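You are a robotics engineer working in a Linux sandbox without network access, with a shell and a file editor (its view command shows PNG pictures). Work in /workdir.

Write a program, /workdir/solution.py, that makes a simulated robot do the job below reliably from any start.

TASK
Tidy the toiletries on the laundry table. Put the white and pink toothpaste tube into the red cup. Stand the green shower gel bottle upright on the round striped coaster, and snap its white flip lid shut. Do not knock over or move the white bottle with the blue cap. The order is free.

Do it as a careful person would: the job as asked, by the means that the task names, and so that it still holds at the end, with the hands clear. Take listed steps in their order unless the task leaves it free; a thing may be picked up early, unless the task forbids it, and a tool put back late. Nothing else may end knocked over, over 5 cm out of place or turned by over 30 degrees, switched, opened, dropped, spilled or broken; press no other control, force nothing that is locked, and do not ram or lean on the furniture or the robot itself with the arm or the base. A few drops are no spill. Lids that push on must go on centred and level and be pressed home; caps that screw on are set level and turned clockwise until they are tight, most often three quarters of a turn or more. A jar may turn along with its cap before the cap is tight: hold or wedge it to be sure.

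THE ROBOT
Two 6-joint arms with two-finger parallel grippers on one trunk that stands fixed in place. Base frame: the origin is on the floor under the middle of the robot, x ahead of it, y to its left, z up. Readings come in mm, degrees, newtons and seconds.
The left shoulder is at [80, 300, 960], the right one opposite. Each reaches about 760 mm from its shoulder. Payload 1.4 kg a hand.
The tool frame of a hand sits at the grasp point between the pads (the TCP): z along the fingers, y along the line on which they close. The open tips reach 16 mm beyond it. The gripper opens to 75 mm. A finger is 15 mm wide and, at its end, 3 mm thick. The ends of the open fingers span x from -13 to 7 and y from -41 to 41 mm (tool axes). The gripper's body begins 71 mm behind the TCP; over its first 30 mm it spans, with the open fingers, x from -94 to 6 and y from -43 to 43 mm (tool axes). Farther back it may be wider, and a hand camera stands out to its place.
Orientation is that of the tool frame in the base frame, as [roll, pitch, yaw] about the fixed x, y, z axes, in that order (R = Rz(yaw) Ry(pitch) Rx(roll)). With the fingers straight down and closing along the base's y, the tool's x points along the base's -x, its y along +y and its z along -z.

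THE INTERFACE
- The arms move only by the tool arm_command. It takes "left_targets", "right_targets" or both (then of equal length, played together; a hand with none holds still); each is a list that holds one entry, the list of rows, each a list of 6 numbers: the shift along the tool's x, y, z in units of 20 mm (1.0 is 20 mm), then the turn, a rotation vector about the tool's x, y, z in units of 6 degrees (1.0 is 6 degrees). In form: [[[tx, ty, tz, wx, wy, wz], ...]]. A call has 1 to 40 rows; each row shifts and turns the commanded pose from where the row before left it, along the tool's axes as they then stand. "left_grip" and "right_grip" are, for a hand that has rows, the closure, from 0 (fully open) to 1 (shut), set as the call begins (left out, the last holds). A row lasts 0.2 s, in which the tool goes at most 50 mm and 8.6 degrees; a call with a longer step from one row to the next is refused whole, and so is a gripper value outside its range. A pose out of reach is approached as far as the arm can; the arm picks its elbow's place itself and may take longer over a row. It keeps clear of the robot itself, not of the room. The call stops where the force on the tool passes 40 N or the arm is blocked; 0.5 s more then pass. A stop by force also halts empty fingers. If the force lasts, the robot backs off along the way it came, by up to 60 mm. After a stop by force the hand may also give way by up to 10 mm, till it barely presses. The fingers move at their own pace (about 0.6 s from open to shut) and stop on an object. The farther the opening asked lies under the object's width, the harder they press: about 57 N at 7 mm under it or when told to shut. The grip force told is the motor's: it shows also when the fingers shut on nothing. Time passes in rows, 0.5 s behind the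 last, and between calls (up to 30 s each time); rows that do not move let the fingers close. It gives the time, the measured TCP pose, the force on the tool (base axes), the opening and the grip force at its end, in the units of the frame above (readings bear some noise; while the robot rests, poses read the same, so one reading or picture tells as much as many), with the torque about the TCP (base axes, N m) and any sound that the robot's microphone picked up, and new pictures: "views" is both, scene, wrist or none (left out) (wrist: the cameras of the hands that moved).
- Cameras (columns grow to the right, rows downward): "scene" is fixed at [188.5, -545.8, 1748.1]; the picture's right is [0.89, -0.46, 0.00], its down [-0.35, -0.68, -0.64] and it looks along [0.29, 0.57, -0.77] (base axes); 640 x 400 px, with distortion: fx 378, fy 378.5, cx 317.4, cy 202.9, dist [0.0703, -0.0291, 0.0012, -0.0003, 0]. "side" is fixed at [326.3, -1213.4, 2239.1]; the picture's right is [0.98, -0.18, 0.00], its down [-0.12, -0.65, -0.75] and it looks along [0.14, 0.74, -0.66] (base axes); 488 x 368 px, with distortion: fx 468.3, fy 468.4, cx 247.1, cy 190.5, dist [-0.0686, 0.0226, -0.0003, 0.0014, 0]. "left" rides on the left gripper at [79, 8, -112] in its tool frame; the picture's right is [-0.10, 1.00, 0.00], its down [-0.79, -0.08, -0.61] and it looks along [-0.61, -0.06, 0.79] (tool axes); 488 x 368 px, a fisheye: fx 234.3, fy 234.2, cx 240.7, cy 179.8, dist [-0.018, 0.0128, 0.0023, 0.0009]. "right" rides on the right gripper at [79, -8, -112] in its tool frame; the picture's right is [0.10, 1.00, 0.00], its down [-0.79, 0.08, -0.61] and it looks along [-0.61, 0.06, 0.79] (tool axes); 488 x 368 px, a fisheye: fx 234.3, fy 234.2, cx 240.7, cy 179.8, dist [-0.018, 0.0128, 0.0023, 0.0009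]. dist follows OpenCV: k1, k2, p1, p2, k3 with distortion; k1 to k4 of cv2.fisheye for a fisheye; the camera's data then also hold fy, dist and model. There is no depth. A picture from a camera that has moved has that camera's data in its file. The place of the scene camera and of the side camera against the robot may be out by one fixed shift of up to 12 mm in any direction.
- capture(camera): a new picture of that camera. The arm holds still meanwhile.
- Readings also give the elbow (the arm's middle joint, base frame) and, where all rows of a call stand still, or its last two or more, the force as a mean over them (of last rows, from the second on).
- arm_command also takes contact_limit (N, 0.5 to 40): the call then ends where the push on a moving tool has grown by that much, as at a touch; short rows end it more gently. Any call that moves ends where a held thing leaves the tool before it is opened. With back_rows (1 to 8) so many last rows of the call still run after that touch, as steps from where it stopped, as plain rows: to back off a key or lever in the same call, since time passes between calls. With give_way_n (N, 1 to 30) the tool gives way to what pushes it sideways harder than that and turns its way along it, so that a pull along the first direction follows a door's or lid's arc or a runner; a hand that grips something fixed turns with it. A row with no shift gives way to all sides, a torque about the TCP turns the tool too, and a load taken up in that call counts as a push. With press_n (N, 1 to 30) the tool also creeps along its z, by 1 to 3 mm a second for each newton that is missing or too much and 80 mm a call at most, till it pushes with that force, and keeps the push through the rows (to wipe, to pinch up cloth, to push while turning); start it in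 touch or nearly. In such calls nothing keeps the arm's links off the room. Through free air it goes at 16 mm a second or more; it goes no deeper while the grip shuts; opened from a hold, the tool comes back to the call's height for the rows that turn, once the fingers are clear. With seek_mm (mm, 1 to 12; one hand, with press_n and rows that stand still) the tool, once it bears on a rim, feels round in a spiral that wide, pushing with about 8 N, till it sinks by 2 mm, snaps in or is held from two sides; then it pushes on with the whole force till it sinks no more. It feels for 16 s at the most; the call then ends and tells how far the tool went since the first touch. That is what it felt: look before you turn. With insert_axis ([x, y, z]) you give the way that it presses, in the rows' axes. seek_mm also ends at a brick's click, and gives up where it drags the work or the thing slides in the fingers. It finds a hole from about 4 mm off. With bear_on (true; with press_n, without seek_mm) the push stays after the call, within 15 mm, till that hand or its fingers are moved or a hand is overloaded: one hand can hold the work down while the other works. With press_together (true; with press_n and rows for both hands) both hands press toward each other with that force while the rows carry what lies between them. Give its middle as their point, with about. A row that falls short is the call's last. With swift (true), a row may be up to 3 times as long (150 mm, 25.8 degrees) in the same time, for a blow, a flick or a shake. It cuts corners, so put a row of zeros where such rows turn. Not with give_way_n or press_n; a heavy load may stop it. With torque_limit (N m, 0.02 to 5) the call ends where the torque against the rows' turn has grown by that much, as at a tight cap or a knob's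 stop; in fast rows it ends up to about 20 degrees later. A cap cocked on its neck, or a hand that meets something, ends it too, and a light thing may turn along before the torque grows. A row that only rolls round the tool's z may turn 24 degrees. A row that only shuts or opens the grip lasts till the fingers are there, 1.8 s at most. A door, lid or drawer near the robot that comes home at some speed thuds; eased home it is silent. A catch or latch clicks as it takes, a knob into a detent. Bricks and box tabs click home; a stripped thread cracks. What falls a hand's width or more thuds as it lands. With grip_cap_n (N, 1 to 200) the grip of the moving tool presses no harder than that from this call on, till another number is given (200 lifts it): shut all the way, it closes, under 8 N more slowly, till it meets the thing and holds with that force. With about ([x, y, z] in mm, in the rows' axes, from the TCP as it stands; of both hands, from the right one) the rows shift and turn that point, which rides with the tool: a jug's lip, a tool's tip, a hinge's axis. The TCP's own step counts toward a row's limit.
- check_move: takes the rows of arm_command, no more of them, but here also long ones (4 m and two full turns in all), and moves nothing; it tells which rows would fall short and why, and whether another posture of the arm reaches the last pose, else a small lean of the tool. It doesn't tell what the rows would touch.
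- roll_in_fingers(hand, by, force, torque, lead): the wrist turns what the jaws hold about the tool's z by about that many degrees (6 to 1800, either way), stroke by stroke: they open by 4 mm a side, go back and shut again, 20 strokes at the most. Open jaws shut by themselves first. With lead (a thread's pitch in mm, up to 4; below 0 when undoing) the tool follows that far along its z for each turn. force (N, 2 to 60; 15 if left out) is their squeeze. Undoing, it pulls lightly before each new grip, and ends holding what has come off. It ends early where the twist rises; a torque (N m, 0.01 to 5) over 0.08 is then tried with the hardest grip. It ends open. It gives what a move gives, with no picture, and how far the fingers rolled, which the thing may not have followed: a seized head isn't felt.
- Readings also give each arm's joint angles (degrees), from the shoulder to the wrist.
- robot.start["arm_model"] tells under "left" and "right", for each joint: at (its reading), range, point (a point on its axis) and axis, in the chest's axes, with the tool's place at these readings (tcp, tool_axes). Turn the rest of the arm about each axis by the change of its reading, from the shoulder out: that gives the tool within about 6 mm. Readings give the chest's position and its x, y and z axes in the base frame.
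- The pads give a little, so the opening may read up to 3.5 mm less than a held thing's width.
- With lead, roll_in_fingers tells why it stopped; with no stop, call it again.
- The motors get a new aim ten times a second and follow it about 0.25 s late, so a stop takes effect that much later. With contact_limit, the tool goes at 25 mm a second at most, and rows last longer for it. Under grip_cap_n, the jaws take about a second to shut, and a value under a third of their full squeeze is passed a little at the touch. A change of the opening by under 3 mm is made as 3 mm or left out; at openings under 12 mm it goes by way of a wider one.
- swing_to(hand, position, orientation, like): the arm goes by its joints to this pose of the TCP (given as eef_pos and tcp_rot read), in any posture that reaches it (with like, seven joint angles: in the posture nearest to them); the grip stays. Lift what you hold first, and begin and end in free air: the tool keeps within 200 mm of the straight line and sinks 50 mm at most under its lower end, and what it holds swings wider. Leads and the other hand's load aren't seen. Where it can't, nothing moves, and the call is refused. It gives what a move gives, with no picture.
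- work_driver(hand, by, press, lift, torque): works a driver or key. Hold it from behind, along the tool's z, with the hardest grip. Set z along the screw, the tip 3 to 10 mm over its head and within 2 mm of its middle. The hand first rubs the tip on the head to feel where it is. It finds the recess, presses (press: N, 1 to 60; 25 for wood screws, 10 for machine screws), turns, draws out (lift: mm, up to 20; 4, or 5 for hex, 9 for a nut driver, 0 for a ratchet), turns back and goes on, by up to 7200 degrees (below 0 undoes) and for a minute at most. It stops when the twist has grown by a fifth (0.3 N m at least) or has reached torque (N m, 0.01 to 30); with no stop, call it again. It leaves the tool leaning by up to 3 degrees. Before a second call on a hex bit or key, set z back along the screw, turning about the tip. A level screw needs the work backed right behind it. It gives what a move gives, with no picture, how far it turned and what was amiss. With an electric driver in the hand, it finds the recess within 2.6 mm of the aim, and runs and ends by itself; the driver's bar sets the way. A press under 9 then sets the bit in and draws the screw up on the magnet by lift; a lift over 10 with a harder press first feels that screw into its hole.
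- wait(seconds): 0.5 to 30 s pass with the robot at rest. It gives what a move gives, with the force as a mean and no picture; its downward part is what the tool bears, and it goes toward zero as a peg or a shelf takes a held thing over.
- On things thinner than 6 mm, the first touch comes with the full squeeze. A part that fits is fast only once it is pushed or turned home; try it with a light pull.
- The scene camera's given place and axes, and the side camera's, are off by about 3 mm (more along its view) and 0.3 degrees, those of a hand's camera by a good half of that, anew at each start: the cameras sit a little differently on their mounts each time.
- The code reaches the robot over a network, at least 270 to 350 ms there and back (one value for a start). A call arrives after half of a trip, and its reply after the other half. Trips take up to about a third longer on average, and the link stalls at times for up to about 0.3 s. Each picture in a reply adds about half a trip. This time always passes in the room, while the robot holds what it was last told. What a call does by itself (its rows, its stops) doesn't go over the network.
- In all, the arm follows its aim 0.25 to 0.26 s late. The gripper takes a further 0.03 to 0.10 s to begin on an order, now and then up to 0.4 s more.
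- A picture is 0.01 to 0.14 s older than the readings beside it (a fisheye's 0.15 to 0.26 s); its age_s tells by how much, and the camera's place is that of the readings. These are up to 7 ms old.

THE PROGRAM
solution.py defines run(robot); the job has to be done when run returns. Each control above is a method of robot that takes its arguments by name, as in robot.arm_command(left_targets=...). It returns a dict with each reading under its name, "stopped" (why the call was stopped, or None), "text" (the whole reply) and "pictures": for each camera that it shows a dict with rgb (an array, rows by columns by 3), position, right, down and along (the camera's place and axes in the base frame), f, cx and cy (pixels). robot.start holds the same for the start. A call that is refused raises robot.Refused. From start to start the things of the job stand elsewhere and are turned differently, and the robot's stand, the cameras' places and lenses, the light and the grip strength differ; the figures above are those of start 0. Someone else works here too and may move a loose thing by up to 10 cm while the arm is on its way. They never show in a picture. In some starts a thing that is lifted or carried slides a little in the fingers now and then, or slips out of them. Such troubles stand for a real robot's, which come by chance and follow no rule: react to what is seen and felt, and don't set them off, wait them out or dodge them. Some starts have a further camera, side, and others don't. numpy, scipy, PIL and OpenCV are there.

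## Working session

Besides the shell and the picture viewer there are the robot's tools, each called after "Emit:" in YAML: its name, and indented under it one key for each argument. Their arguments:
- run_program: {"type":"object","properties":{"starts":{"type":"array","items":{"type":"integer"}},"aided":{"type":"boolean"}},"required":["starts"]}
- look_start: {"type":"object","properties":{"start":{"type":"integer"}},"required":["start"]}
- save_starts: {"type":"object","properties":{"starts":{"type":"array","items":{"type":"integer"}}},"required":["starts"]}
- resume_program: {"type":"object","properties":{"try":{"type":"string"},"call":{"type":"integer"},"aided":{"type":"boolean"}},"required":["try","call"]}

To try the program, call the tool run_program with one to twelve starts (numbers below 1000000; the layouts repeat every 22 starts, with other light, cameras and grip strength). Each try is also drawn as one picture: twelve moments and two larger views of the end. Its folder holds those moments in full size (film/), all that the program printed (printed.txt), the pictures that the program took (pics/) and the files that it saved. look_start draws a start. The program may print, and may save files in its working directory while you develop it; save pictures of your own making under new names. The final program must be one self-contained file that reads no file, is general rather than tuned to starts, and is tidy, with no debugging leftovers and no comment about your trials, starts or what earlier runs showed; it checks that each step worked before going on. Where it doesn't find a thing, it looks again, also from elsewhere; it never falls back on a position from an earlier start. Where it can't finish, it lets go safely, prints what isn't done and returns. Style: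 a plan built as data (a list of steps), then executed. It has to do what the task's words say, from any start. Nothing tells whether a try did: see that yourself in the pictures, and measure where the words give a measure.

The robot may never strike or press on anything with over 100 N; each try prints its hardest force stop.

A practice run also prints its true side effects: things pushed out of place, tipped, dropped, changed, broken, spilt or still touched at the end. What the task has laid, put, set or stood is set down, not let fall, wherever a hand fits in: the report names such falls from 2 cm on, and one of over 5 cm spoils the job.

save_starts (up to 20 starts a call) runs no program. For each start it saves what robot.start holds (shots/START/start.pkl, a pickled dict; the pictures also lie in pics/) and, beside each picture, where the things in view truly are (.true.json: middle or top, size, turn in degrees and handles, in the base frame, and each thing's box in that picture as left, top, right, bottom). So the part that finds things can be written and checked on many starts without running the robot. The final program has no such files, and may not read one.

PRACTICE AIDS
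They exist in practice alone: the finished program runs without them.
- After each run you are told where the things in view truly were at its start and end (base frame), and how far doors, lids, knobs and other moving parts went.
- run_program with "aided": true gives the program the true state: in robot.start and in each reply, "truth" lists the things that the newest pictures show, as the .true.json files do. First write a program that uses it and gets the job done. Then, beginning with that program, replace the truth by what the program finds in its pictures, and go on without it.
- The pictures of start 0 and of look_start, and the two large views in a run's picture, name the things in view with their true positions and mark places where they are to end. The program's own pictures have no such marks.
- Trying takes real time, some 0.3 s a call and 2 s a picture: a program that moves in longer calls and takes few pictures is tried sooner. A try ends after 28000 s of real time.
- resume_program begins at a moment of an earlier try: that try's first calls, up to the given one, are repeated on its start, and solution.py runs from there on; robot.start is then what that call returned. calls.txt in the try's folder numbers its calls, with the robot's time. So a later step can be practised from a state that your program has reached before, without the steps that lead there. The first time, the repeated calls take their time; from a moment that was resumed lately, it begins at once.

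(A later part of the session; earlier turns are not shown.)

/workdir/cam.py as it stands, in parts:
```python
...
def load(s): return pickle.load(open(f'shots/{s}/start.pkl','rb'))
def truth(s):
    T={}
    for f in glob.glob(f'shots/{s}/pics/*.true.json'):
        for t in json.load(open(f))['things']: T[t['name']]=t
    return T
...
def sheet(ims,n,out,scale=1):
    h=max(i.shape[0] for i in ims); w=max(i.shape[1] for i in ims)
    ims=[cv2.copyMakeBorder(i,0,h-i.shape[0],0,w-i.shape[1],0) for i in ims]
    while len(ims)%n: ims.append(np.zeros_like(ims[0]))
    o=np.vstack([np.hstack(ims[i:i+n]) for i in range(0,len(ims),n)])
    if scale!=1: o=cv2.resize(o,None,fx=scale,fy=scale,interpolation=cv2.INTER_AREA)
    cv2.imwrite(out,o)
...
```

Emit:
run_program:
  starts: [3,4,5,6,8,9,10,12]
  aided: true

```text
start 3: the program ran to its end; ended at 39 s after 21 calls; force stops 0; side effects: none; picture: runs/012_start3/film.png
truly, at the start (base frame, mm): toothpaste tube middle [663.0, -235.0, 982.0], turned 101.0 degrees; glazed cup middle [619.0, -54.0, 945.0], turned -95.0 degrees; shower gel bottle middle [501.0, 92.0, 988.0], turned 121.0 degrees; beaded coaster middle [584.0, 270.0, 904.0], turned 179.0 degrees; shower gel bottle flip lid middle [487.0, 84.0, 1097.0], turned to 70.0 degrees (shut 0.0, open 150.0); cream cleaner middle [757.0, 251.0, 1003.0], turned 174.0 degrees; laundry table right drawer middle [616.0, -323.0, 798.0], slid to 0.0 (shut 0.0, open 270.0); laundry table left drawer middle [616.0, 182.0, 798.0], slid to 0.0 (shut 0.0, open 270.0); spray bottle middle [550.0, -590.0, 1035.0], turned -90.0 degrees; spray bottle trigger middle [550.0, -553.0, 1125.0], turned to -0.0 degrees (shut 0.0, open 20.0); cream cleaner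 flip lid middle [757.0, 251.0, 1110.0], turned to -0.0 degrees (shut 0.0, open 150.0)
truly, at the end (base frame, mm): toothpaste tube middle [663.0, -235.0, 982.0], turned 101.0 degrees; glazed cup middle [619.0, -54.0, 945.0], turned -95.0 degrees; shower gel bottle middle [501.0, 92.0, 988.0], turned 121.0 degrees; beaded coaster middle [584.0, 270.0, 904.0], turned 179.0 degrees; shower gel bottle flip lid middle [501.0, 92.0, 1080.0], turned to -0.0 degrees (shut 0.0, open 150.0); cream cleaner middle [757.0, 251.0, 1003.0], turned 174.0 degrees; laundry table right drawer middle [616.0, -323.0, 798.0], slid to 0.0 (shut 0.0, open 270.0); cream cleaner flip lid middle [757.0, 251.0, 1110.0], turned to -0.0 degrees (shut 0.0, open 150.0); spray bottle middle [550.0, -590.0, 1035.0], turned -90.0 degrees; laundry table left drawer middle [616.0, 182.0, 798.0], slid to 0.0 (shut 0.0, open 270.0); spray bottle trigger middle [550.0, -553.0, 1125.0], turned to -0.0 degrees (shut 0.0, open 20.0); fuse box cover middle [530.0, 484.0, 1357.0], turned to -0.0 degrees (shut 0.0, open 100.0)
truly, parts that move: shower gel bottle flip lid turns from 0 (shut) to 150 (open) degrees: 70 at the start, -0 to 70 on the way, -0 at the end; laundry table right drawer slides from 0 (shut) to 270 (open) mm: 0 at the start, 0 to 0 on the way, 0 at the end; laundry table left drawer slides from 0 (shut) to 270 (open) mm: 0 at the start, 0 to 0 on the way, 0 at the end; spray bottle trigger turns from 0 (shut) to 20 (open) degrees: -0 at the start, -0 to -0 on the way, -0 at the end; cream cleaner flip lid turns from 0 (shut) to 150 (open) degrees: -0 at the start, -0 to -0 on the way, -0 at the end; fuse box cover turns from 0 (shut) to 100 (open) degrees: -0 at the start, -0 to -0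 on the way, -0 at the end
r 487.5910171444917 az -25.25115815258005 hinge side -149.0
dip 45
arc l t 30.9 at [ 504.6  101.1 1103.4] err [-0.3 -0.1  1.8] [-0.  -0.6 -0.2] F [-5.9  1.3 -2.8] op 0.0 38.6 
         B[501, 92, 988] y121 tilt 0 lid 5.1
F10 l t 35.5 at [ 505.1  101.  1099.7] err [ 0.1 -0.3 -2. ] [ 0.2 -0.  -0.3] F [-6.4  3.3 -3.6] op 0.0 38.5 heard: click
         B[501, 92, 988] y121 tilt 0 lid -0.0

start 4: the program ran to its end; ended at 60 s after 27 calls; force stops 0; side effects: none; picture: runs/012_start4/film.png
truly, at the start (base frame, mm): toothpaste tube middle [590.0, -199.0, 982.0], turned -153.0 degrees; glazed cup middle [740.0, 97.0, 945.0], turned 96.0 degrees; shower gel bottle middle [526.0, 185.0, 988.0], turned -93.0 degrees; beaded coaster middle [726.0, 223.0, 904.0], turned 94.0 degrees; shower gel bottle flip lid middle [542.0, 184.0, 1097.0], turned to 70.0 degrees (shut 0.0, open 150.0); cream cleaner middle [913.0, 312.0, 1003.0], turned -23.0 degrees; spray bottle middle [600.0, -440.0, 1035.0], turned -90.0 degrees; laundry table left drawer middle [666.0, 332.0, 798.0], slid to 0.0 (shut 0.0, open 270.0); laundry table right drawer middle [666.0, -173.0, 798.0], slid to 0.0 (shut 0.0, open 270.0); spray bottle trigger middle [600.0, -403.0, 1125.0], turned to -0.0 degrees (shut 0.0, open 20.0)
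truly, at the end (base frame, mm): toothpaste tube middle [590.0, -199.0, 982.0], turned -153.0 degrees; glazed cup middle [740.0, 97.0, 945.0], turned 96.0 degrees; shower gel bottle middle [524.0, 185.0, 988.0], turned -94.0 degrees; beaded coaster middle [726.0, 223.0, 904.0], turned 94.0 degrees; shower gel bottle flip lid middle [523.0, 185.0, 1080.0], turned to -0.0 degrees (shut 0.0, open 150.0); cream cleaner middle [913.0, 312.0, 1003.0], turned -23.0 degrees; spray bottle middle [600.0, -440.0, 1035.0], turned -90.0 degrees; laundry table right drawer middle [666.0, -173.0, 798.0], slid to 0.0 (shut 0.0, open 270.0); spray bottle trigger middle [600.0, -403.0, 1125.0], turned to -0.0 degrees (shut 0.0, open 20.0); laundry table left drawer middle [666.0, 332.0, 798.0], slid to 0.0 (shut 0.0, open 270.0); cream cleaner flip lid middle [913.0, 312.0, 1110.0], turned to -0.0 degrees (shut 0.0, open 150.0)
truly, parts that move: shower gel bottle flip lid turns from 0 (shut) to 150 (open) degrees: 70 at the start, -0 to 70 on the way, -0 at the end; laundry table left drawer slides from 0 (shut) to 270 (open) mm: 0 at the start, 0 to 0 on the way, 0 at the end; laundry table right drawer slides from 0 (shut) to 270 (open) mm: 0 at the start, 0 to 0 on the way, 0 at the end; spray bottle trigger turns from 0 (shut) to 20 (open) degrees: -0 at the start, -0 to -0 on the way, -0 at the end; cream cleaner flip lid turns from 0 (shut) to 150 (open) degrees: -0 at the start, -0 to -0 on the way, -0 at the end
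r 479.9802079252852 az -13.862532692910554 hinge side -2.9999999999999942
dip 35
arc l t 30.5 at [ 507.4  187.3 1105.9] err [ 2.8 -0.6  5.8] [-0.3 -1.1  0. ] F [ 3.7 -0.8  2.7] op 0.0 38.4 
         B[526, 185, 988] y-93 tilt 0 lid 5.4
F34 l t 55.9 at [ 479.   193.7 1054. ] err [-25.5   5.7 -46.1] [ 2.9 11.   0. ] F [ 3.4 -0.5  1.1] op 0.0 37.9 heard: click / stops so far: 1
         B[524, 185, 988] y-94 tilt 0 lid -0.0

start 5: the program ran to its end; ended at 43 s after 23 calls; force stops 0; side effects: none; picture: runs/012_start5/film.png
truly, at the start (base frame, mm): toothpaste tube middle [567.0, -211.0, 982.0], turned 150.0 degrees; glazed cup middle [754.0, -11.0, 945.0], turned -155.0 degrees; shower gel bottle middle [543.0, 108.0, 988.0], turned 171.0 degrees; beaded coaster middle [727.0, 202.0, 904.0], turned 15.0 degrees; shower gel bottle flip lid middle [540.0, 92.0, 1097.0], turned to 70.0 degrees (shut 0.0, open 150.0); cream cleaner middle [933.0, -5.0, 1003.0], turned -20.0 degrees; laundry table right drawer middle [666.0, -373.0, 798.0], slid to 0.0 (shut 0.0, open 270.0); laundry table left drawer middle [666.0, 132.0, 798.0], slid to 0.0 (shut 0.0, open 270.0); spray bottle middle [600.0, -640.0, 1035.0], turned -90.0 degrees; spray bottle trigger middle [600.0, -603.0, 1125.0], turned to -0.0 degrees (shut 0.0, open 20.0)
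truly, at the end (base frame, mm): toothpaste tube middle [567.0, -211.0, 982.0], turned 150.0 degrees; glazed cup middle [754.0, -11.0, 945.0], turned -155.0 degrees; shower gel bottle middle [543.0, 108.0, 988.0], turned 171.0 degrees; beaded coaster middle [727.0, 202.0, 904.0], turned 15.0 degrees; shower gel bottle flip lid middle [543.0, 108.0, 1080.0], turned to -0.0 degrees (shut 0.0, open 150.0); cream cleaner middle [933.0, -5.0, 1003.0], turned -20.0 degrees; laundry table right drawer middle [666.0, -373.0, 798.0], slid to 0.0 (shut 0.0, open 270.0); laundry table left drawer middle [666.0, 132.0, 798.0], slid to 0.0 (shut 0.0, open 270.0); fuse box cover middle [580.0, 434.0, 1357.0], turned to -0.0 degrees (shut 0.0, open 100.0); fuse box main breaker middle [464.0, 450.0, 1381.0], turned to 28.0 degrees (shut -28.0, open 28.0); spray bottle middle [600.0, -640.0, 1035.0], turned -90.0 degrees; cream cleaner flip lid middle [933.0, -5.0, 1110.0], turned to -0.0 degrees (shut 0.0, open 150.0); spray bottle trigger middle [600.0, -603.0, 1125.0], turned to -0.0 degrees (shut 0.0, open 20.0)
truly, parts that move: shower gel bottle flip lid turns from 0 (shut) to 150 (open) degrees: 70 at the start, -0 to 70 on the way, -0 at the end; laundry table right drawer slides from 0 (shut) to 270 (open) mm: 0 at the start, 0 to 0 on the way, 0 at the end; laundry table left drawer slides from 0 (shut) to 270 (open) mm: 0 at the start, 0 to 0 on the way, 0 at the end; spray bottle trigger turns from 0 (shut) to 20 (open) degrees: -0 at the start, -0 to -0 on the way, -0 at the end; fuse box main breaker turns from -28 (shut) to 28 (open) degrees: 28 at the start, 28 to 28 on the way, 28 at the end; fuse box cover turns from 0 (shut) to 100 (open) degrees: -0 at the start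, -0 to -0 on the way, -0 at the end; fuse box oven breaker turns from -28 (shut) to 28 (open) degrees: 28 at the start, 28 to 28 on the way, 28 at the end; cream cleaner flip lid turns from 0 (shut) to 150 (open) degrees: -0 at the start, -0 to -0 on the way, -0 at the end
r 519.7624457384354 az -21.678589139614346 hinge side -99.00000000000001
dip 35
arc l t 29.5 at [ 537.1  122.6 1104.2] err [ 1.2 -0.9  4.1] [-0.5 -1.1 -0.1] F [ 4.5 -2.3  3. ] op 0.0 40.7 
         B[543, 108, 988] y171 tilt 0 lid 5.2
F18 l t 39.5 at [ 534.   124.1 1100.3] err [-1.9  0.6  0.2] [-0.  -0.  -0.3] F [ 4.8 -0.9  6.3] op 0.0 40.8 heard: click
         B[543, 108, 988] y171 tilt 0 lid -0.0

start 6: the program ran to its end; ended at 40 s after 20 calls; force stops 0; side effects: none; picture: runs/012_start6/film.png
truly, at the start (base frame, mm): toothpaste tube middle [535.0, -263.0, 982.0], turned -77.0 degrees; glazed cup middle [689.0, -247.0, 945.0], turned 2.0 degrees; shower gel bottle middle [554.0, -3.0, 988.0], turned 119.0 degrees; beaded coaster middle [754.0, 161.0, 904.0], turned -171.0 degrees; shower gel bottle flip lid middle [540.0, -11.0, 1097.0], turned to 70.0 degrees (shut 0.0, open 150.0); cream cleaner middle [942.0, 77.0, 1003.0], turned 4.0 degrees; laundry table right drawer middle [566.0, -373.0, 798.0], slid to 0.0 (shut 0.0, open 270.0); laundry table left drawer middle [566.0, 132.0, 798.0], slid to 0.0 (shut 0.0, open 270.0); spray bottle middle [500.0, -640.0, 1035.0], turned -90.0 degrees; spray bottle trigger middle [500.0, -603.0, 1125.0], turned to -0.0 degrees (shut 0.0, open 20.0)
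truly, at the end (base frame, mm): toothpaste tube middle [535.0, -263.0, 982.0], turned -77.0 degrees; glazed cup middle [689.0, -247.0, 945.0], turned 2.0 degrees; shower gel bottle middle [554.0, -3.0, 988.0], turned 119.0 degrees; beaded coaster middle [754.0, 161.0, 904.0], turned -171.0 degrees; shower gel bottle flip lid middle [554.0, -3.0, 1080.0], turned to -0.0 degrees (shut 0.0, open 150.0); cream cleaner middle [942.0, 77.0, 1003.0], turned 4.0 degrees; laundry table right drawer middle [566.0, -373.0, 798.0], slid to 0.0 (shut 0.0, open 270.0); laundry table left drawer middle [566.0, 132.0, 798.0], slid to 0.0 (shut 0.0, open 270.0); cream cleaner flip lid middle [942.0, 77.0, 1110.0], turned to -0.0 degrees (shut 0.0, open 150.0); spray bottle middle [500.0, -640.0, 1035.0], turned -90.0 degrees; spray bottle trigger middle [500.0, -603.0, 1125.0], turned to -0.0 degrees (shut 0.0, open 20.0)
truly, parts that move: shower gel bottle flip lid turns from 0 (shut) to 150 (open) degrees: 70 at the start, -0 to 70 on the way, -0 at the end; laundry table right drawer slides from 0 (shut) to 270 (open) mm: 0 at the start, 0 to 0 on the way, 0 at the end; laundry table left drawer slides from 0 (shut) to 270 (open) mm: 0 at the start, 0 to 0 on the way, 0 at the end; spray bottle trigger turns from 0 (shut) to 20 (open) degrees: -0 at the start, -0 to -0 on the way, -0 at the end; fuse box cover turns from 0 (shut) to 100 (open) degrees: -0 at the start, -0 to -0 on the way, -0 at the end; cream cleaner flip lid turns from 0 (shut) to 150 (open) degrees: -0 at the start, -0 to -0 on the way, -0 at the end
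r 579.5213542226032 az -31.52330095781826 hinge side -151.00000000000003
dip 30
arc l t 31.3 at [ 554.8    8.8 1102.1] err [-0.5  0.3  2.9] [ 0.1 -0.3 -0.2] F [ 0.  -0.5  2. ] op 0.0 38.1 
         B[549, -6, 988] y119 tilt 4 lid 5.2
F10 l t 35.9 at [ 561.6   13.9 1093.9] err [ 6.3  5.4 -5.4] [ 0.8 -0.1  0.5] F [0.9 1.  3.3] op 0.0 37.7 heard: click
         B[554, -3, 988] y119 tilt 0 lid -0.0

start 8: the program ran to its end; ended at 43 s after 23 calls; force stops 0; side effects: none; picture: runs/012_start8/film.png
truly, at the start (base frame, mm): toothpaste tube middle [678.0, -21.0, 982.0], turned -162.0 degrees; glazed cup middle [681.0, 76.0, 945.0], turned 8.0 degrees; shower gel bottle middle [542.0, 308.0, 988.0], turned 85.0 degrees; beaded coaster middle [664.0, 255.0, 904.0], turned -117.0 degrees; shower gel bottle flip lid middle [526.0, 309.0, 1097.0], turned to 70.0 degrees (shut 0.0, open 150.0); cream cleaner middle [915.0, 176.0, 1003.0], turned -47.0 degrees; laundry table right drawer middle [566.0, -323.0, 798.0], slid to 0.0 (shut 0.0, open 270.0); laundry table left drawer middle [566.0, 182.0, 798.0], slid to 0.0 (shut 0.0, open 270.0); spray bottle middle [500.0, -590.0, 1035.0], turned -90.0 degrees
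truly, at the end (base frame, mm): toothpaste tube middle [678.0, -21.0, 982.0], turned -162.0 degrees; glazed cup middle [681.0, 76.0, 945.0], turned 8.0 degrees; shower gel bottle middle [542.0, 308.0, 988.0], turned 85.0 degrees; beaded coaster middle [664.0, 255.0, 904.0], turned -117.0 degrees; shower gel bottle flip lid middle [542.0, 308.0, 1080.0], turned to -0.0 degrees (shut 0.0, open 150.0); cream cleaner middle [915.0, 176.0, 1003.0], turned -47.0 degrees; laundry table right drawer middle [566.0, -323.0, 798.0], slid to 0.0 (shut 0.0, open 270.0); fuse box cover middle [480.0, 484.0, 1357.0], turned to -0.0 degrees (shut 0.0, open 100.0); fuse box oven breaker middle [570.0, 505.0, 1379.0], turned to 28.0 degrees (shut -28.0, open 28.0); laundry table left drawer middle [566.0, 182.0, 798.0], slid to 0.0 (shut 0.0, open 270.0); fuse box main breaker middle [364.0, 500.0, 1381.0], turned to 28.0 degrees (shut -28.0, open 28.0); spray bottle middle [500.0, -590.0, 1035.0], turned -90.0 degrees; cream cleaner flip lid middle [915.0, 176.0, 1110.0], turned to -0.0 degrees (shut 0.0, open 150.0); cleaning sponge middle [850.0, 430.0, 915.0]
truly, parts that move: shower gel bottle flip lid turns from 0 (shut) to 150 (open) degrees: 70 at the start, -0 to 70 on the way, -0 at the end; laundry table right drawer slides from 0 (shut) to 270 (open) mm: 0 at the start, 0 to 0 on the way, 0 at the end; laundry table left drawer slides from 0 (shut) to 270 (open) mm: 0 at the start, 0 to 0 on the way, 0 at the end; fuse box main breaker turns from -28 (shut) to 28 (open) degrees: 28 at the start, 28 to 28 on the way, 28 at the end; fuse box cover turns from 0 (shut) to 100 (open) degrees: -0 at the start, -0 to -0 on the way, -0 at the end; fuse box sockets breaker turns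 from -28 (shut) to 28 (open) degrees: 28 at the start, 28 to 28 on the way, 28 at the end; fuse box lights breaker turns from -28 (shut) to 28 (open) degrees: 28 at the start, 28 to 28 on the way, 28 at the end; fuse box oven breaker turns from -28 (shut) to 28 (open) degrees: 28 at the start, 28 to 28 on the way, 28 at the end
r 482.06638546988523 az 0.9508799859365008 hinge side 175.0
dip 45
arc l t 29.7 at [ 548.3  306.6 1103.8] err [ 1.3 -0.2  2.2] [ 0.1 -0.6  0. ] F [-3.8  1.2 -1. ] op 0.0 43.5 
         B[539, 307, 988] y85 tilt 2 lid 5.3
F18 l t 39.9 at [ 555.8  307.3 1096.2] err [ 8.8  0.5 -5.5] [ 0.1 -0.6  0.5] F [ 0.2 -0.1  1.5] op 0.0 42.6 heard: click
         B[542, 308, 988] y85 tilt 0 lid -0.0

start 9: the program ran to its end; ended at 35 s after 19 calls; force stops 0; side effects: none; picture: runs/012_start9/film.png
truly, at the start (base frame, mm): toothpaste tube middle [513.0, -236.0, 982.0], turned 136.0 degrees; glazed cup middle [793.0, -156.0, 945.0], turned 177.0 degrees; shower gel bottle middle [488.0, 210.0, 988.0], turned 77.0 degrees; beaded coaster middle [645.0, 143.0, 904.0], turned -134.0 degrees; shower gel bottle flip lid middle [472.0, 214.0, 1097.0], turned to 70.0 degrees (shut 0.0, open 150.0); cream cleaner middle [912.0, 156.0, 1003.0], turned 28.0 degrees; laundry table right drawer middle [566.0, -423.0, 798.0], slid to 0.0 (shut 0.0, open 270.0); laundry table left drawer middle [566.0, 82.0, 798.0], slid to 0.0 (shut 0.0, open 270.0)
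truly, at the end (base frame, mm): toothpaste tube middle [513.0, -236.0, 982.0], turned 136.0 degrees; glazed cup middle [793.0, -156.0, 945.0], turned 177.0 degrees; shower gel bottle middle [488.0, 210.0, 988.0], turned 77.0 degrees; beaded coaster middle [645.0, 143.0, 904.0], turned -134.0 degrees; shower gel bottle flip lid middle [488.0, 210.0, 1080.0], turned to -0.0 degrees (shut 0.0, open 150.0); cream cleaner middle [912.0, 156.0, 1003.0], turned 28.0 degrees; fuse box cover middle [480.0, 384.0, 1357.0], turned to -0.0 degrees (shut 0.0, open 100.0); laundry table right drawer middle [566.0, -423.0, 798.0], slid to 0.0 (shut 0.0, open 270.0); fuse box oven breaker middle [570.0, 405.0, 1379.0], turned to 28.0 degrees (shut -28.0, open 28.0); fuse box main breaker middle [364.0, 400.0, 1381.0], turned to 28.0 degrees (shut -28.0, open 28.0); laundry table left drawer middle [566.0, 82.0, 798.0], slid to 0.0 (shut 0.0, open 270.0); cream cleaner flip lid middle [912.0, 156.0, 1110.0], turned to -0.0 degrees (shut 0.0, open 150.0); cleaning sponge middle [850.0, 330.0, 915.0]
truly, parts that move: shower gel bottle flip lid turns from 0 (shut) to 150 (open) degrees: 70 at the start, -0 to 70 on the way, -0 at the end; laundry table right drawer slides from 0 (shut) to 270 (open) mm: 0 at the start, 0 to 0 on the way, 0 at the end; laundry table left drawer slides from 0 (shut) to 270 (open) mm: 0 at the start, 0 to 0 on the way, 0 at the end; fuse box main breaker turns from -28 (shut) to 28 (open) degrees: 28 at the start, 28 to 28 on the way, 28 at the end; fuse box cover turns from 0 (shut) to 100 (open) degrees: -0 at the start, -0 to -0 on the way, -0 at the end; fuse box lights breaker turns from -28 (shut) to 28 (open) degrees: 28 at the start, 28 to 28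 on the way, 28 at the end; fuse box sockets breaker turns from -28 (shut) to 28 (open) degrees: 28 at the start, 28 to 28 on the way, 28 at the end; fuse box oven breaker turns from -28 (shut) to 28 (open) degrees: 28 at the start, 28 to 28 on the way, 28 at the end
r 437.36026339849394 az -11.875163979700107 hinge side 167.0
dip 45
arc l t 29.8 at [ 493.8  209.3 1105. ] err [0.9 0.5 3.4] [-0.2 -1.  -0.1] F [-0.6 -0.4  1.4] op 0.0 36.1 
         B[489, 210, 988] y77 tilt 0 lid 4.7
F6 l t 32.0 at [ 494.3  209.2 1101.3] err [ 1.5  0.4 -0.4] [-0.  -0.5  0.1] F [-0.8  0.8  4.1] op 0.0 36.7 heard: click
         B[488, 210, 988] y77 tilt 0 lid -0.0

start 10: the program ran to its end; ended at 56 s after 26 calls; force stops 0; side effects: none; picture: runs/012_start10/film.png
truly, at the start (base frame, mm): toothpaste tube middle [623.0, -370.0, 982.0], turned -175.0 degrees; glazed cup middle [801.0, -210.0, 945.0], turned -140.0 degrees; shower gel bottle middle [534.0, -62.0, 988.0], turned 146.0 degrees; beaded coaster middle [684.0, 69.0, 904.0], turned 56.0 degrees; shower gel bottle flip lid middle [525.0, -76.0, 1097.0], turned to 70.0 degrees (shut 0.0, open 150.0); cream cleaner middle [880.0, 23.0, 1003.0], turned -25.0 degrees; laundry table right drawer middle [566.0, -323.0, 798.0], slid to 0.0 (shut 0.0, open 270.0); laundry table left drawer middle [566.0, 182.0, 798.0], slid to 0.0 (shut 0.0, open 270.0); spray bottle middle [500.0, -590.0, 1035.0], turned -90.0 degrees
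truly, at the end (base frame, mm): toothpaste tube middle [623.0, -370.0, 982.0], turned -175.0 degrees; glazed cup middle [801.0, -210.0, 945.0], turned -140.0 degrees; shower gel bottle middle [535.0, -60.0, 988.0], turned 141.0 degrees; beaded coaster middle [684.0, 69.0, 904.0], turned 56.0 degrees; shower gel bottle flip lid middle [534.0, -60.0, 1081.0], turned to -0.0 degrees (shut 0.0, open 150.0); cream cleaner middle [880.0, 23.0, 1003.0], turned -25.0 degrees; laundry table right drawer middle [566.0, -323.0, 798.0], slid to 0.0 (shut 0.0, open 270.0); cream cleaner flip lid middle [880.0, 23.0, 1110.0], turned to -0.0 degrees (shut 0.0, open 150.0); spray bottle middle [500.0, -590.0, 1035.0], turned -90.0 degrees; spray bottle trigger middle [500.0, -553.0, 1125.0], turned to -0.0 degrees (shut 0.0, open 20.0); laundry table left drawer middle [566.0, 182.0, 798.0], slid to 0.0 (shut 0.0, open 270.0)
truly, parts that move: shower gel bottle flip lid turns from 0 (shut) to 150 (open) degrees: 70 at the start, -0 to 70 on the way, -0 at the end; laundry table right drawer slides from 0 (shut) to 270 (open) mm: 0 at the start, 0 to 0 on the way, 0 at the end; laundry table left drawer slides from 0 (shut) to 270 (open) mm: 0 at the start, 0 to 0 on the way, 0 at the end; fuse box cover turns from 0 (shut) to 100 (open) degrees: -0 at the start, -0 to -0 on the way, -0 at the end; spray bottle trigger turns from 0 (shut) to 20 (open) degrees: -0 at the start, -0 to -0 on the way, -0 at the end; cream cleaner flip lid turns from 0 (shut) to 150 (open) degrees: -0 at the start, -0 to -0 on the way, -0 at the end
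r 596.4226689186117 az -37.36944577461723 hinge side -124.00000000000003
dip 25
arc l t 30.4 at [ 531.3  -46.2 1101.7] err [ 0.1 -1.4  3.5] [-0.3 -0.7  0.2] F [ 5.1 -4.1  3. ] op 0.0 38.3 
         B[534, -62, 988] y146 tilt 0 lid 5.3
F30 l t 52.0 at [ 524.4  -33.4 1061.7] err [ -6.9  11.3 -36.5] [4.7 5.3 0.3] F [ 1.  -0.1 -1.4] op 0.0 38.3 heard: click
         B[537, -58, 988] y141 tilt 1 lid -0.0

start 12: the program ran to its end; ended at 53 s after 26 calls; force stops 0; side effects: none; picture: runs/012_start12/film.png
truly, at the start (base frame, mm): toothpaste tube middle [621.0, -162.0, 982.0], turned 56.0 degrees; glazed cup middle [716.0, 7.0, 945.0], turned 178.0 degrees; shower gel bottle middle [551.0, 79.0, 988.0], turned -114.0 degrees; beaded coaster middle [677.0, 191.0, 904.0], turned -55.0 degrees; shower gel bottle flip lid middle [566.0, 72.0, 1097.0], turned to 70.0 degrees (shut 0.0, open 150.0); cream cleaner middle [860.0, 108.0, 1003.0], turned -2.0 degrees; spray bottle trigger middle [400.0, -603.0, 1125.0], turned to -0.0 degrees (shut 0.0, open 20.0); spray bottle middle [400.0, -640.0, 1035.0], turned -90.0 degrees; laundry table left drawer middle [466.0, 132.0, 798.0], slid to 0.0 (shut 0.0, open 270.0); laundry table right drawer middle [466.0, -373.0, 798.0], slid to 0.0 (shut 0.0, open 270.0); fuse box cover middle [380.0, 434.0, 1357.0], turned to -0.0 degrees (shut 0.0, open 100.0); fuse box main breaker middle [264.0, 450.0, 1381.0], turned to 28.0 degrees (shut -28.0, open 28.0)
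truly, at the end (base frame, mm): toothpaste tube middle [621.0, -162.0, 982.0], turned 56.0 degrees; glazed cup middle [716.0, 7.0, 945.0], turned 178.0 degrees; shower gel bottle middle [551.0, 79.0, 988.0], turned -114.0 degrees; beaded coaster middle [677.0, 191.0, 904.0], turned -55.0 degrees; shower gel bottle flip lid middle [551.0, 79.0, 1080.0], turned to -0.0 degrees (shut 0.0, open 150.0); cream cleaner middle [860.0, 108.0, 1003.0], turned -2.0 degrees; spray bottle trigger middle [400.0, -603.0, 1125.0], turned to -0.0 degrees (shut 0.0, open 20.0); spray bottle middle [400.0, -640.0, 1035.0], turned -90.0 degrees; laundry table left drawer middle [466.0, 132.0, 798.0], slid to 0.0 (shut 0.0, open 270.0); cream cleaner flip lid middle [860.0, 108.0, 1110.0], turned to -0.0 degrees (shut 0.0, open 150.0); laundry table right drawer middle [466.0, -373.0, 798.0], slid to 0.0 (shut 0.0, open 270.0); cleaning sponge middle [750.0, 380.0, 915.0]; fuse box cover middle [380.0, 434.0, 1357.0], turned to -0.0 degrees (shut 0.0, open 100.0)
truly, parts that move: shower gel bottle flip lid turns from 0 (shut) to 150 (open) degrees: 70 at the start, -0 to 70 on the way, -0 at the end; spray bottle trigger turns from 0 (shut) to 20 (open) degrees: -0 at the start, -0 to -0 on the way, -0 at the end; laundry table left drawer slides from 0 (shut) to 270 (open) mm: 0 at the start, 0 to 0 on the way, 0 at the end; laundry table right drawer slides from 0 (shut) to 270 (open) mm: 0 at the start, 0 to 0 on the way, 0 at the end; fuse box cover turns from 0 (shut) to 100 (open) degrees: -0 at the start, -0 to -0 on the way, -0 at the end; fuse box main breaker turns from -28 (shut) to 28 (open) degrees: 28 at the start, 28 to 28 on the way, 28 at the end; cream cleaner flip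 lid turns from 0 (shut) to 150 (open) degrees: -0 at the start, -0 to -0 on the way, -0 at the end
r 538.4440546612062 az -24.23259719189575 hinge side -24.000000000000004
dip 30
arc l t 29.6 at [ 531.7   87.8 1103.7] err [ 1.7 -0.5  4.4] [-0.4 -0.9 -0. ] F [ 4.3 -2.   3. ] op 0.0 41.2 
         B[551, 79, 988] y-114 tilt 0 lid 5.4
F30 l t 50.0 at [ 535.3   88.6 1104.7] err [5.2 0.2 5.4] [-1.  -2.1  0.2] F [-2.8  1.3  0.6] op 0.0 42.0 heard: click / stops so far: 1 / stopped in row 10 (left hand): the arm was blocked (hand on something outside); the commanded pose is now the measured one
         B[551, 79, 988] y-114 tilt 0 lid -0.0
```

```bash
cd /workdir
df -h /workdir | tail -1; python3 - <<'E'
import sys; sys.path[:0]=['/workdir']
from cam import *
ims=[]
for s in (3,5,9,12):
    fs=sorted(glob.glob(f'runs/012_start{s}/pics/*_left.png'))
    ims.append(cv2.imread(fs[-1])[::-1,::-1])
sheet(ims,2,'viz/a.png',1.2)
E
```

```text
/dev/vda        252G  1.7G   80G   3% /
```

View /workdir/viz/a.png

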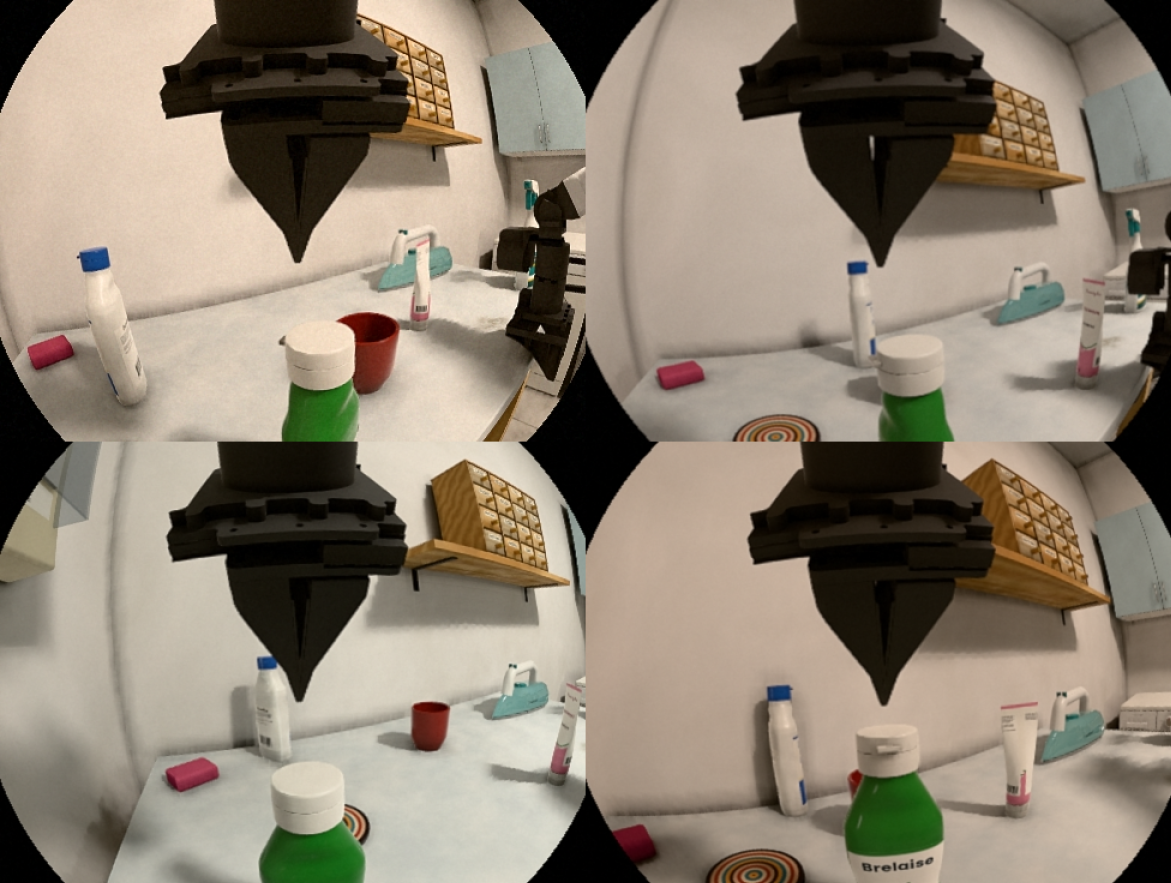

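```bash
cd /workdir; python3 - <<'E'
import sys; sys.path[:0]=['/workdir']
from cam import *
for s in range(22):
    T=truth(s); d=T['laundry table right drawer']['centre']; dx,dy=d[0]-566,d[1]+373
    P={k:np.array(T[n]['centre'][:2]) for k,n in dict(b='shower gel bottle',t='toothpaste tube',c='glazed cup',o='beaded coaster',w='cream cleaner').items()}
    A=np.array(list(P.values())); r=lambda p,y:int(np.hypot(p[0]-60,p[1]-y))
    st=load(s)
    print(s,'sh',dx,dy,'wall-left',520+dy-A[:,1].max(),'spray-right',A[:,1].min()-(-585+dy),'edge',A[:,0].min()-(420+dx),'| b',r(P['b'],300),'o',r(P['o'],300),'t',r(P['t'],-300),r(P['t'],300),'c',r(P['c'],-300),r(P['c'],300),'yaw',int((T['toothpaste tube']['yaw']-np.degrees(np.arctan2(P['t'][1]+300,P['t'][0]-60))+90)%180-90),'|',np.round(st['left_eef_pos']),np.round(st['right_eef_pos']))
E
```

```text
0 sh 0.0 0.0 wall-left 191.0 spray-right 413.0 edge 59.0 | b 507 o 508 t 468 652 c 734 632 yaw -47 | [307. 300. 885.] [ 306. -300.  884.]
1 sh 0.0 -50.0 wall-left 141.0 spray-right 563.0 edge 53.0 | b 469 o 494 t 654 717 c 658 603 yaw 82 | [308. 298. 885.] [ 306. -302.  884.]
2 sh 0.0 0.0 wall-left 385.0 spray-right 345.0 edge 160.0 | b 594 o 697 t 576 787 c 740 792 yaw 9 | [306. 300. 885.] [ 306. -300.  885.]
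3 sh 50.0 50.0 wall-left 300.0 spray-right 300.0 edge 31.0 | b 487 o 524 t 606 806 c 610 661 yaw -85 | [398. 297. 887.] [ 399. -303.  886.]
4 sh 100.0 200.0 wall-left 408.0 spray-right 186.0 edge 6.0 | b 479 o 670 t 539 727 c 787 709 yaw 16 | [398. 297. 886.] [ 398. -300.  885.]
5 sh 100.0 0.0 wall-left 318.0 spray-right 374.0 edge 23.0 | b 519 o 674 t 514 719 c 751 760 yaw -39 | [397. 303. 885.] [ 397. -303.  884.]
6 sh 0.0 0.0 wall-left 359.0 spray-right 322.0 edge 115.0 | b 579 o 707 t 476 736 c 631 833 yaw -81 | [306. 300. 885.] [ 306. -299.  884.]
7 sh 0.0 -50.0 wall-left 267.0 spray-right 453.0 edge 60.0 | b 545 o 521 t 436 639 c 726 812 yaw 12 | [307. 302. 882.] [ 303. -300.  885.]
8 sh 0.0 50.0 wall-left 262.0 spray-right 514.0 edge 122.0 | b 482 o 605 t 678 696 c 725 660 yaw -6 | [306. 298. 884.] [ 304. -302.  884.]
9 sh 0.0 -50.0 wall-left 260.0 spray-right 399.0 edge 68.0 | b 437 o 605 t 457 701 c 747 863 yaw -52 | [306. 299. 885.] [ 302. -300.  885.]
10 sh 0.0 50.0 wall-left 501.0 spray-right 165.0 edge 114.0 | b 596 o 665 t 567 875 c 746 899 yaw 12 | [309. 298. 885.] [ 307. -300.  884.]
11 sh 0.0 -50.0 wall-left 147.0 spray-right 468.0 edge 67.0 | b 433 o 598 t 550 709 c 770 717 yaw -56 | [306. 298. 885.] [ 302. -302.  885.]
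12 sh -100.0 0.0 wall-left 329.0 spray-right 423.0 edge 231.0 | b 538 o 626 t 577 726 c 724 718 yaw 42 | [ 306.  302. 1033.] [ 236. -463. 1035.]
13 sh -50.0 50.0 wall-left 366.0 spray-right 119.0 edge 107.0 | b 473 o 499 t 512 872 c 576 742 yaw -26 | [306. 300. 889.] [ 305. -246.  889.]
14 sh 0.0 0.0 wall-left 190.0 spray-right 606.0 edge 119.0 | b 505 o 630 t 576 554 c 759 655 yaw 63 | [305. 300. 885.] [ 306. -299.  885.]
15 sh -100.0 100.0 wall-left 292.0 spray-right 384.0 edge 111.0 | b 524 o 538 t 421 546 c 699 755 yaw 70 | [ 322.  299. 1031.] [ 236. -463. 1035.]
16 sh 0.0 -100.0 wall-left 235.0 spray-right 448.0 edge 45.0 | b 482 o 550 t 585 791 c 709 759 yaw 42 | [306. 301. 885.] [ 306. -300.  885.]
17 sh 0.0 0.0 wall-left 306.0 spray-right 205.0 edge 70.0 | b 546 o 472 t 485 831 c 573 685 yaw 42 | [305. 300. 886.] [ 302. -561.  888.]
18 sh 0.0 -50.0 wall-left 397.0 spray-right 321.0 edge 96.0 | b 524 o 703 t 629 878 c 682 805 yaw 23 | [306. 300. 884.] [ 306. -300.  884.]
19 sh 0.0 100.0 wall-left 377.0 spray-right 208.0 edge 92.0 | b 516 o 632 t 501 764 c 743 824 yaw 33 | [307. 301. 885.] [ 307. -300.  885.]
20 sh -100.0 0.0 wall-left 268.0 spray-right 436.0 edge 172.0 | b 489 o 472 t 590 726 c 706 737 yaw -57 | [ 306.  301. 1033.] [ 237. -463. 1035.]
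21 sh -50.0 -50.0 wall-left 132.0 spray-right 317.0 edge 3.0 | b 317 o 524 t 497 793 c 567 637 yaw -9 | [294. 376. 885.] [ 300. -246.  884.]
```

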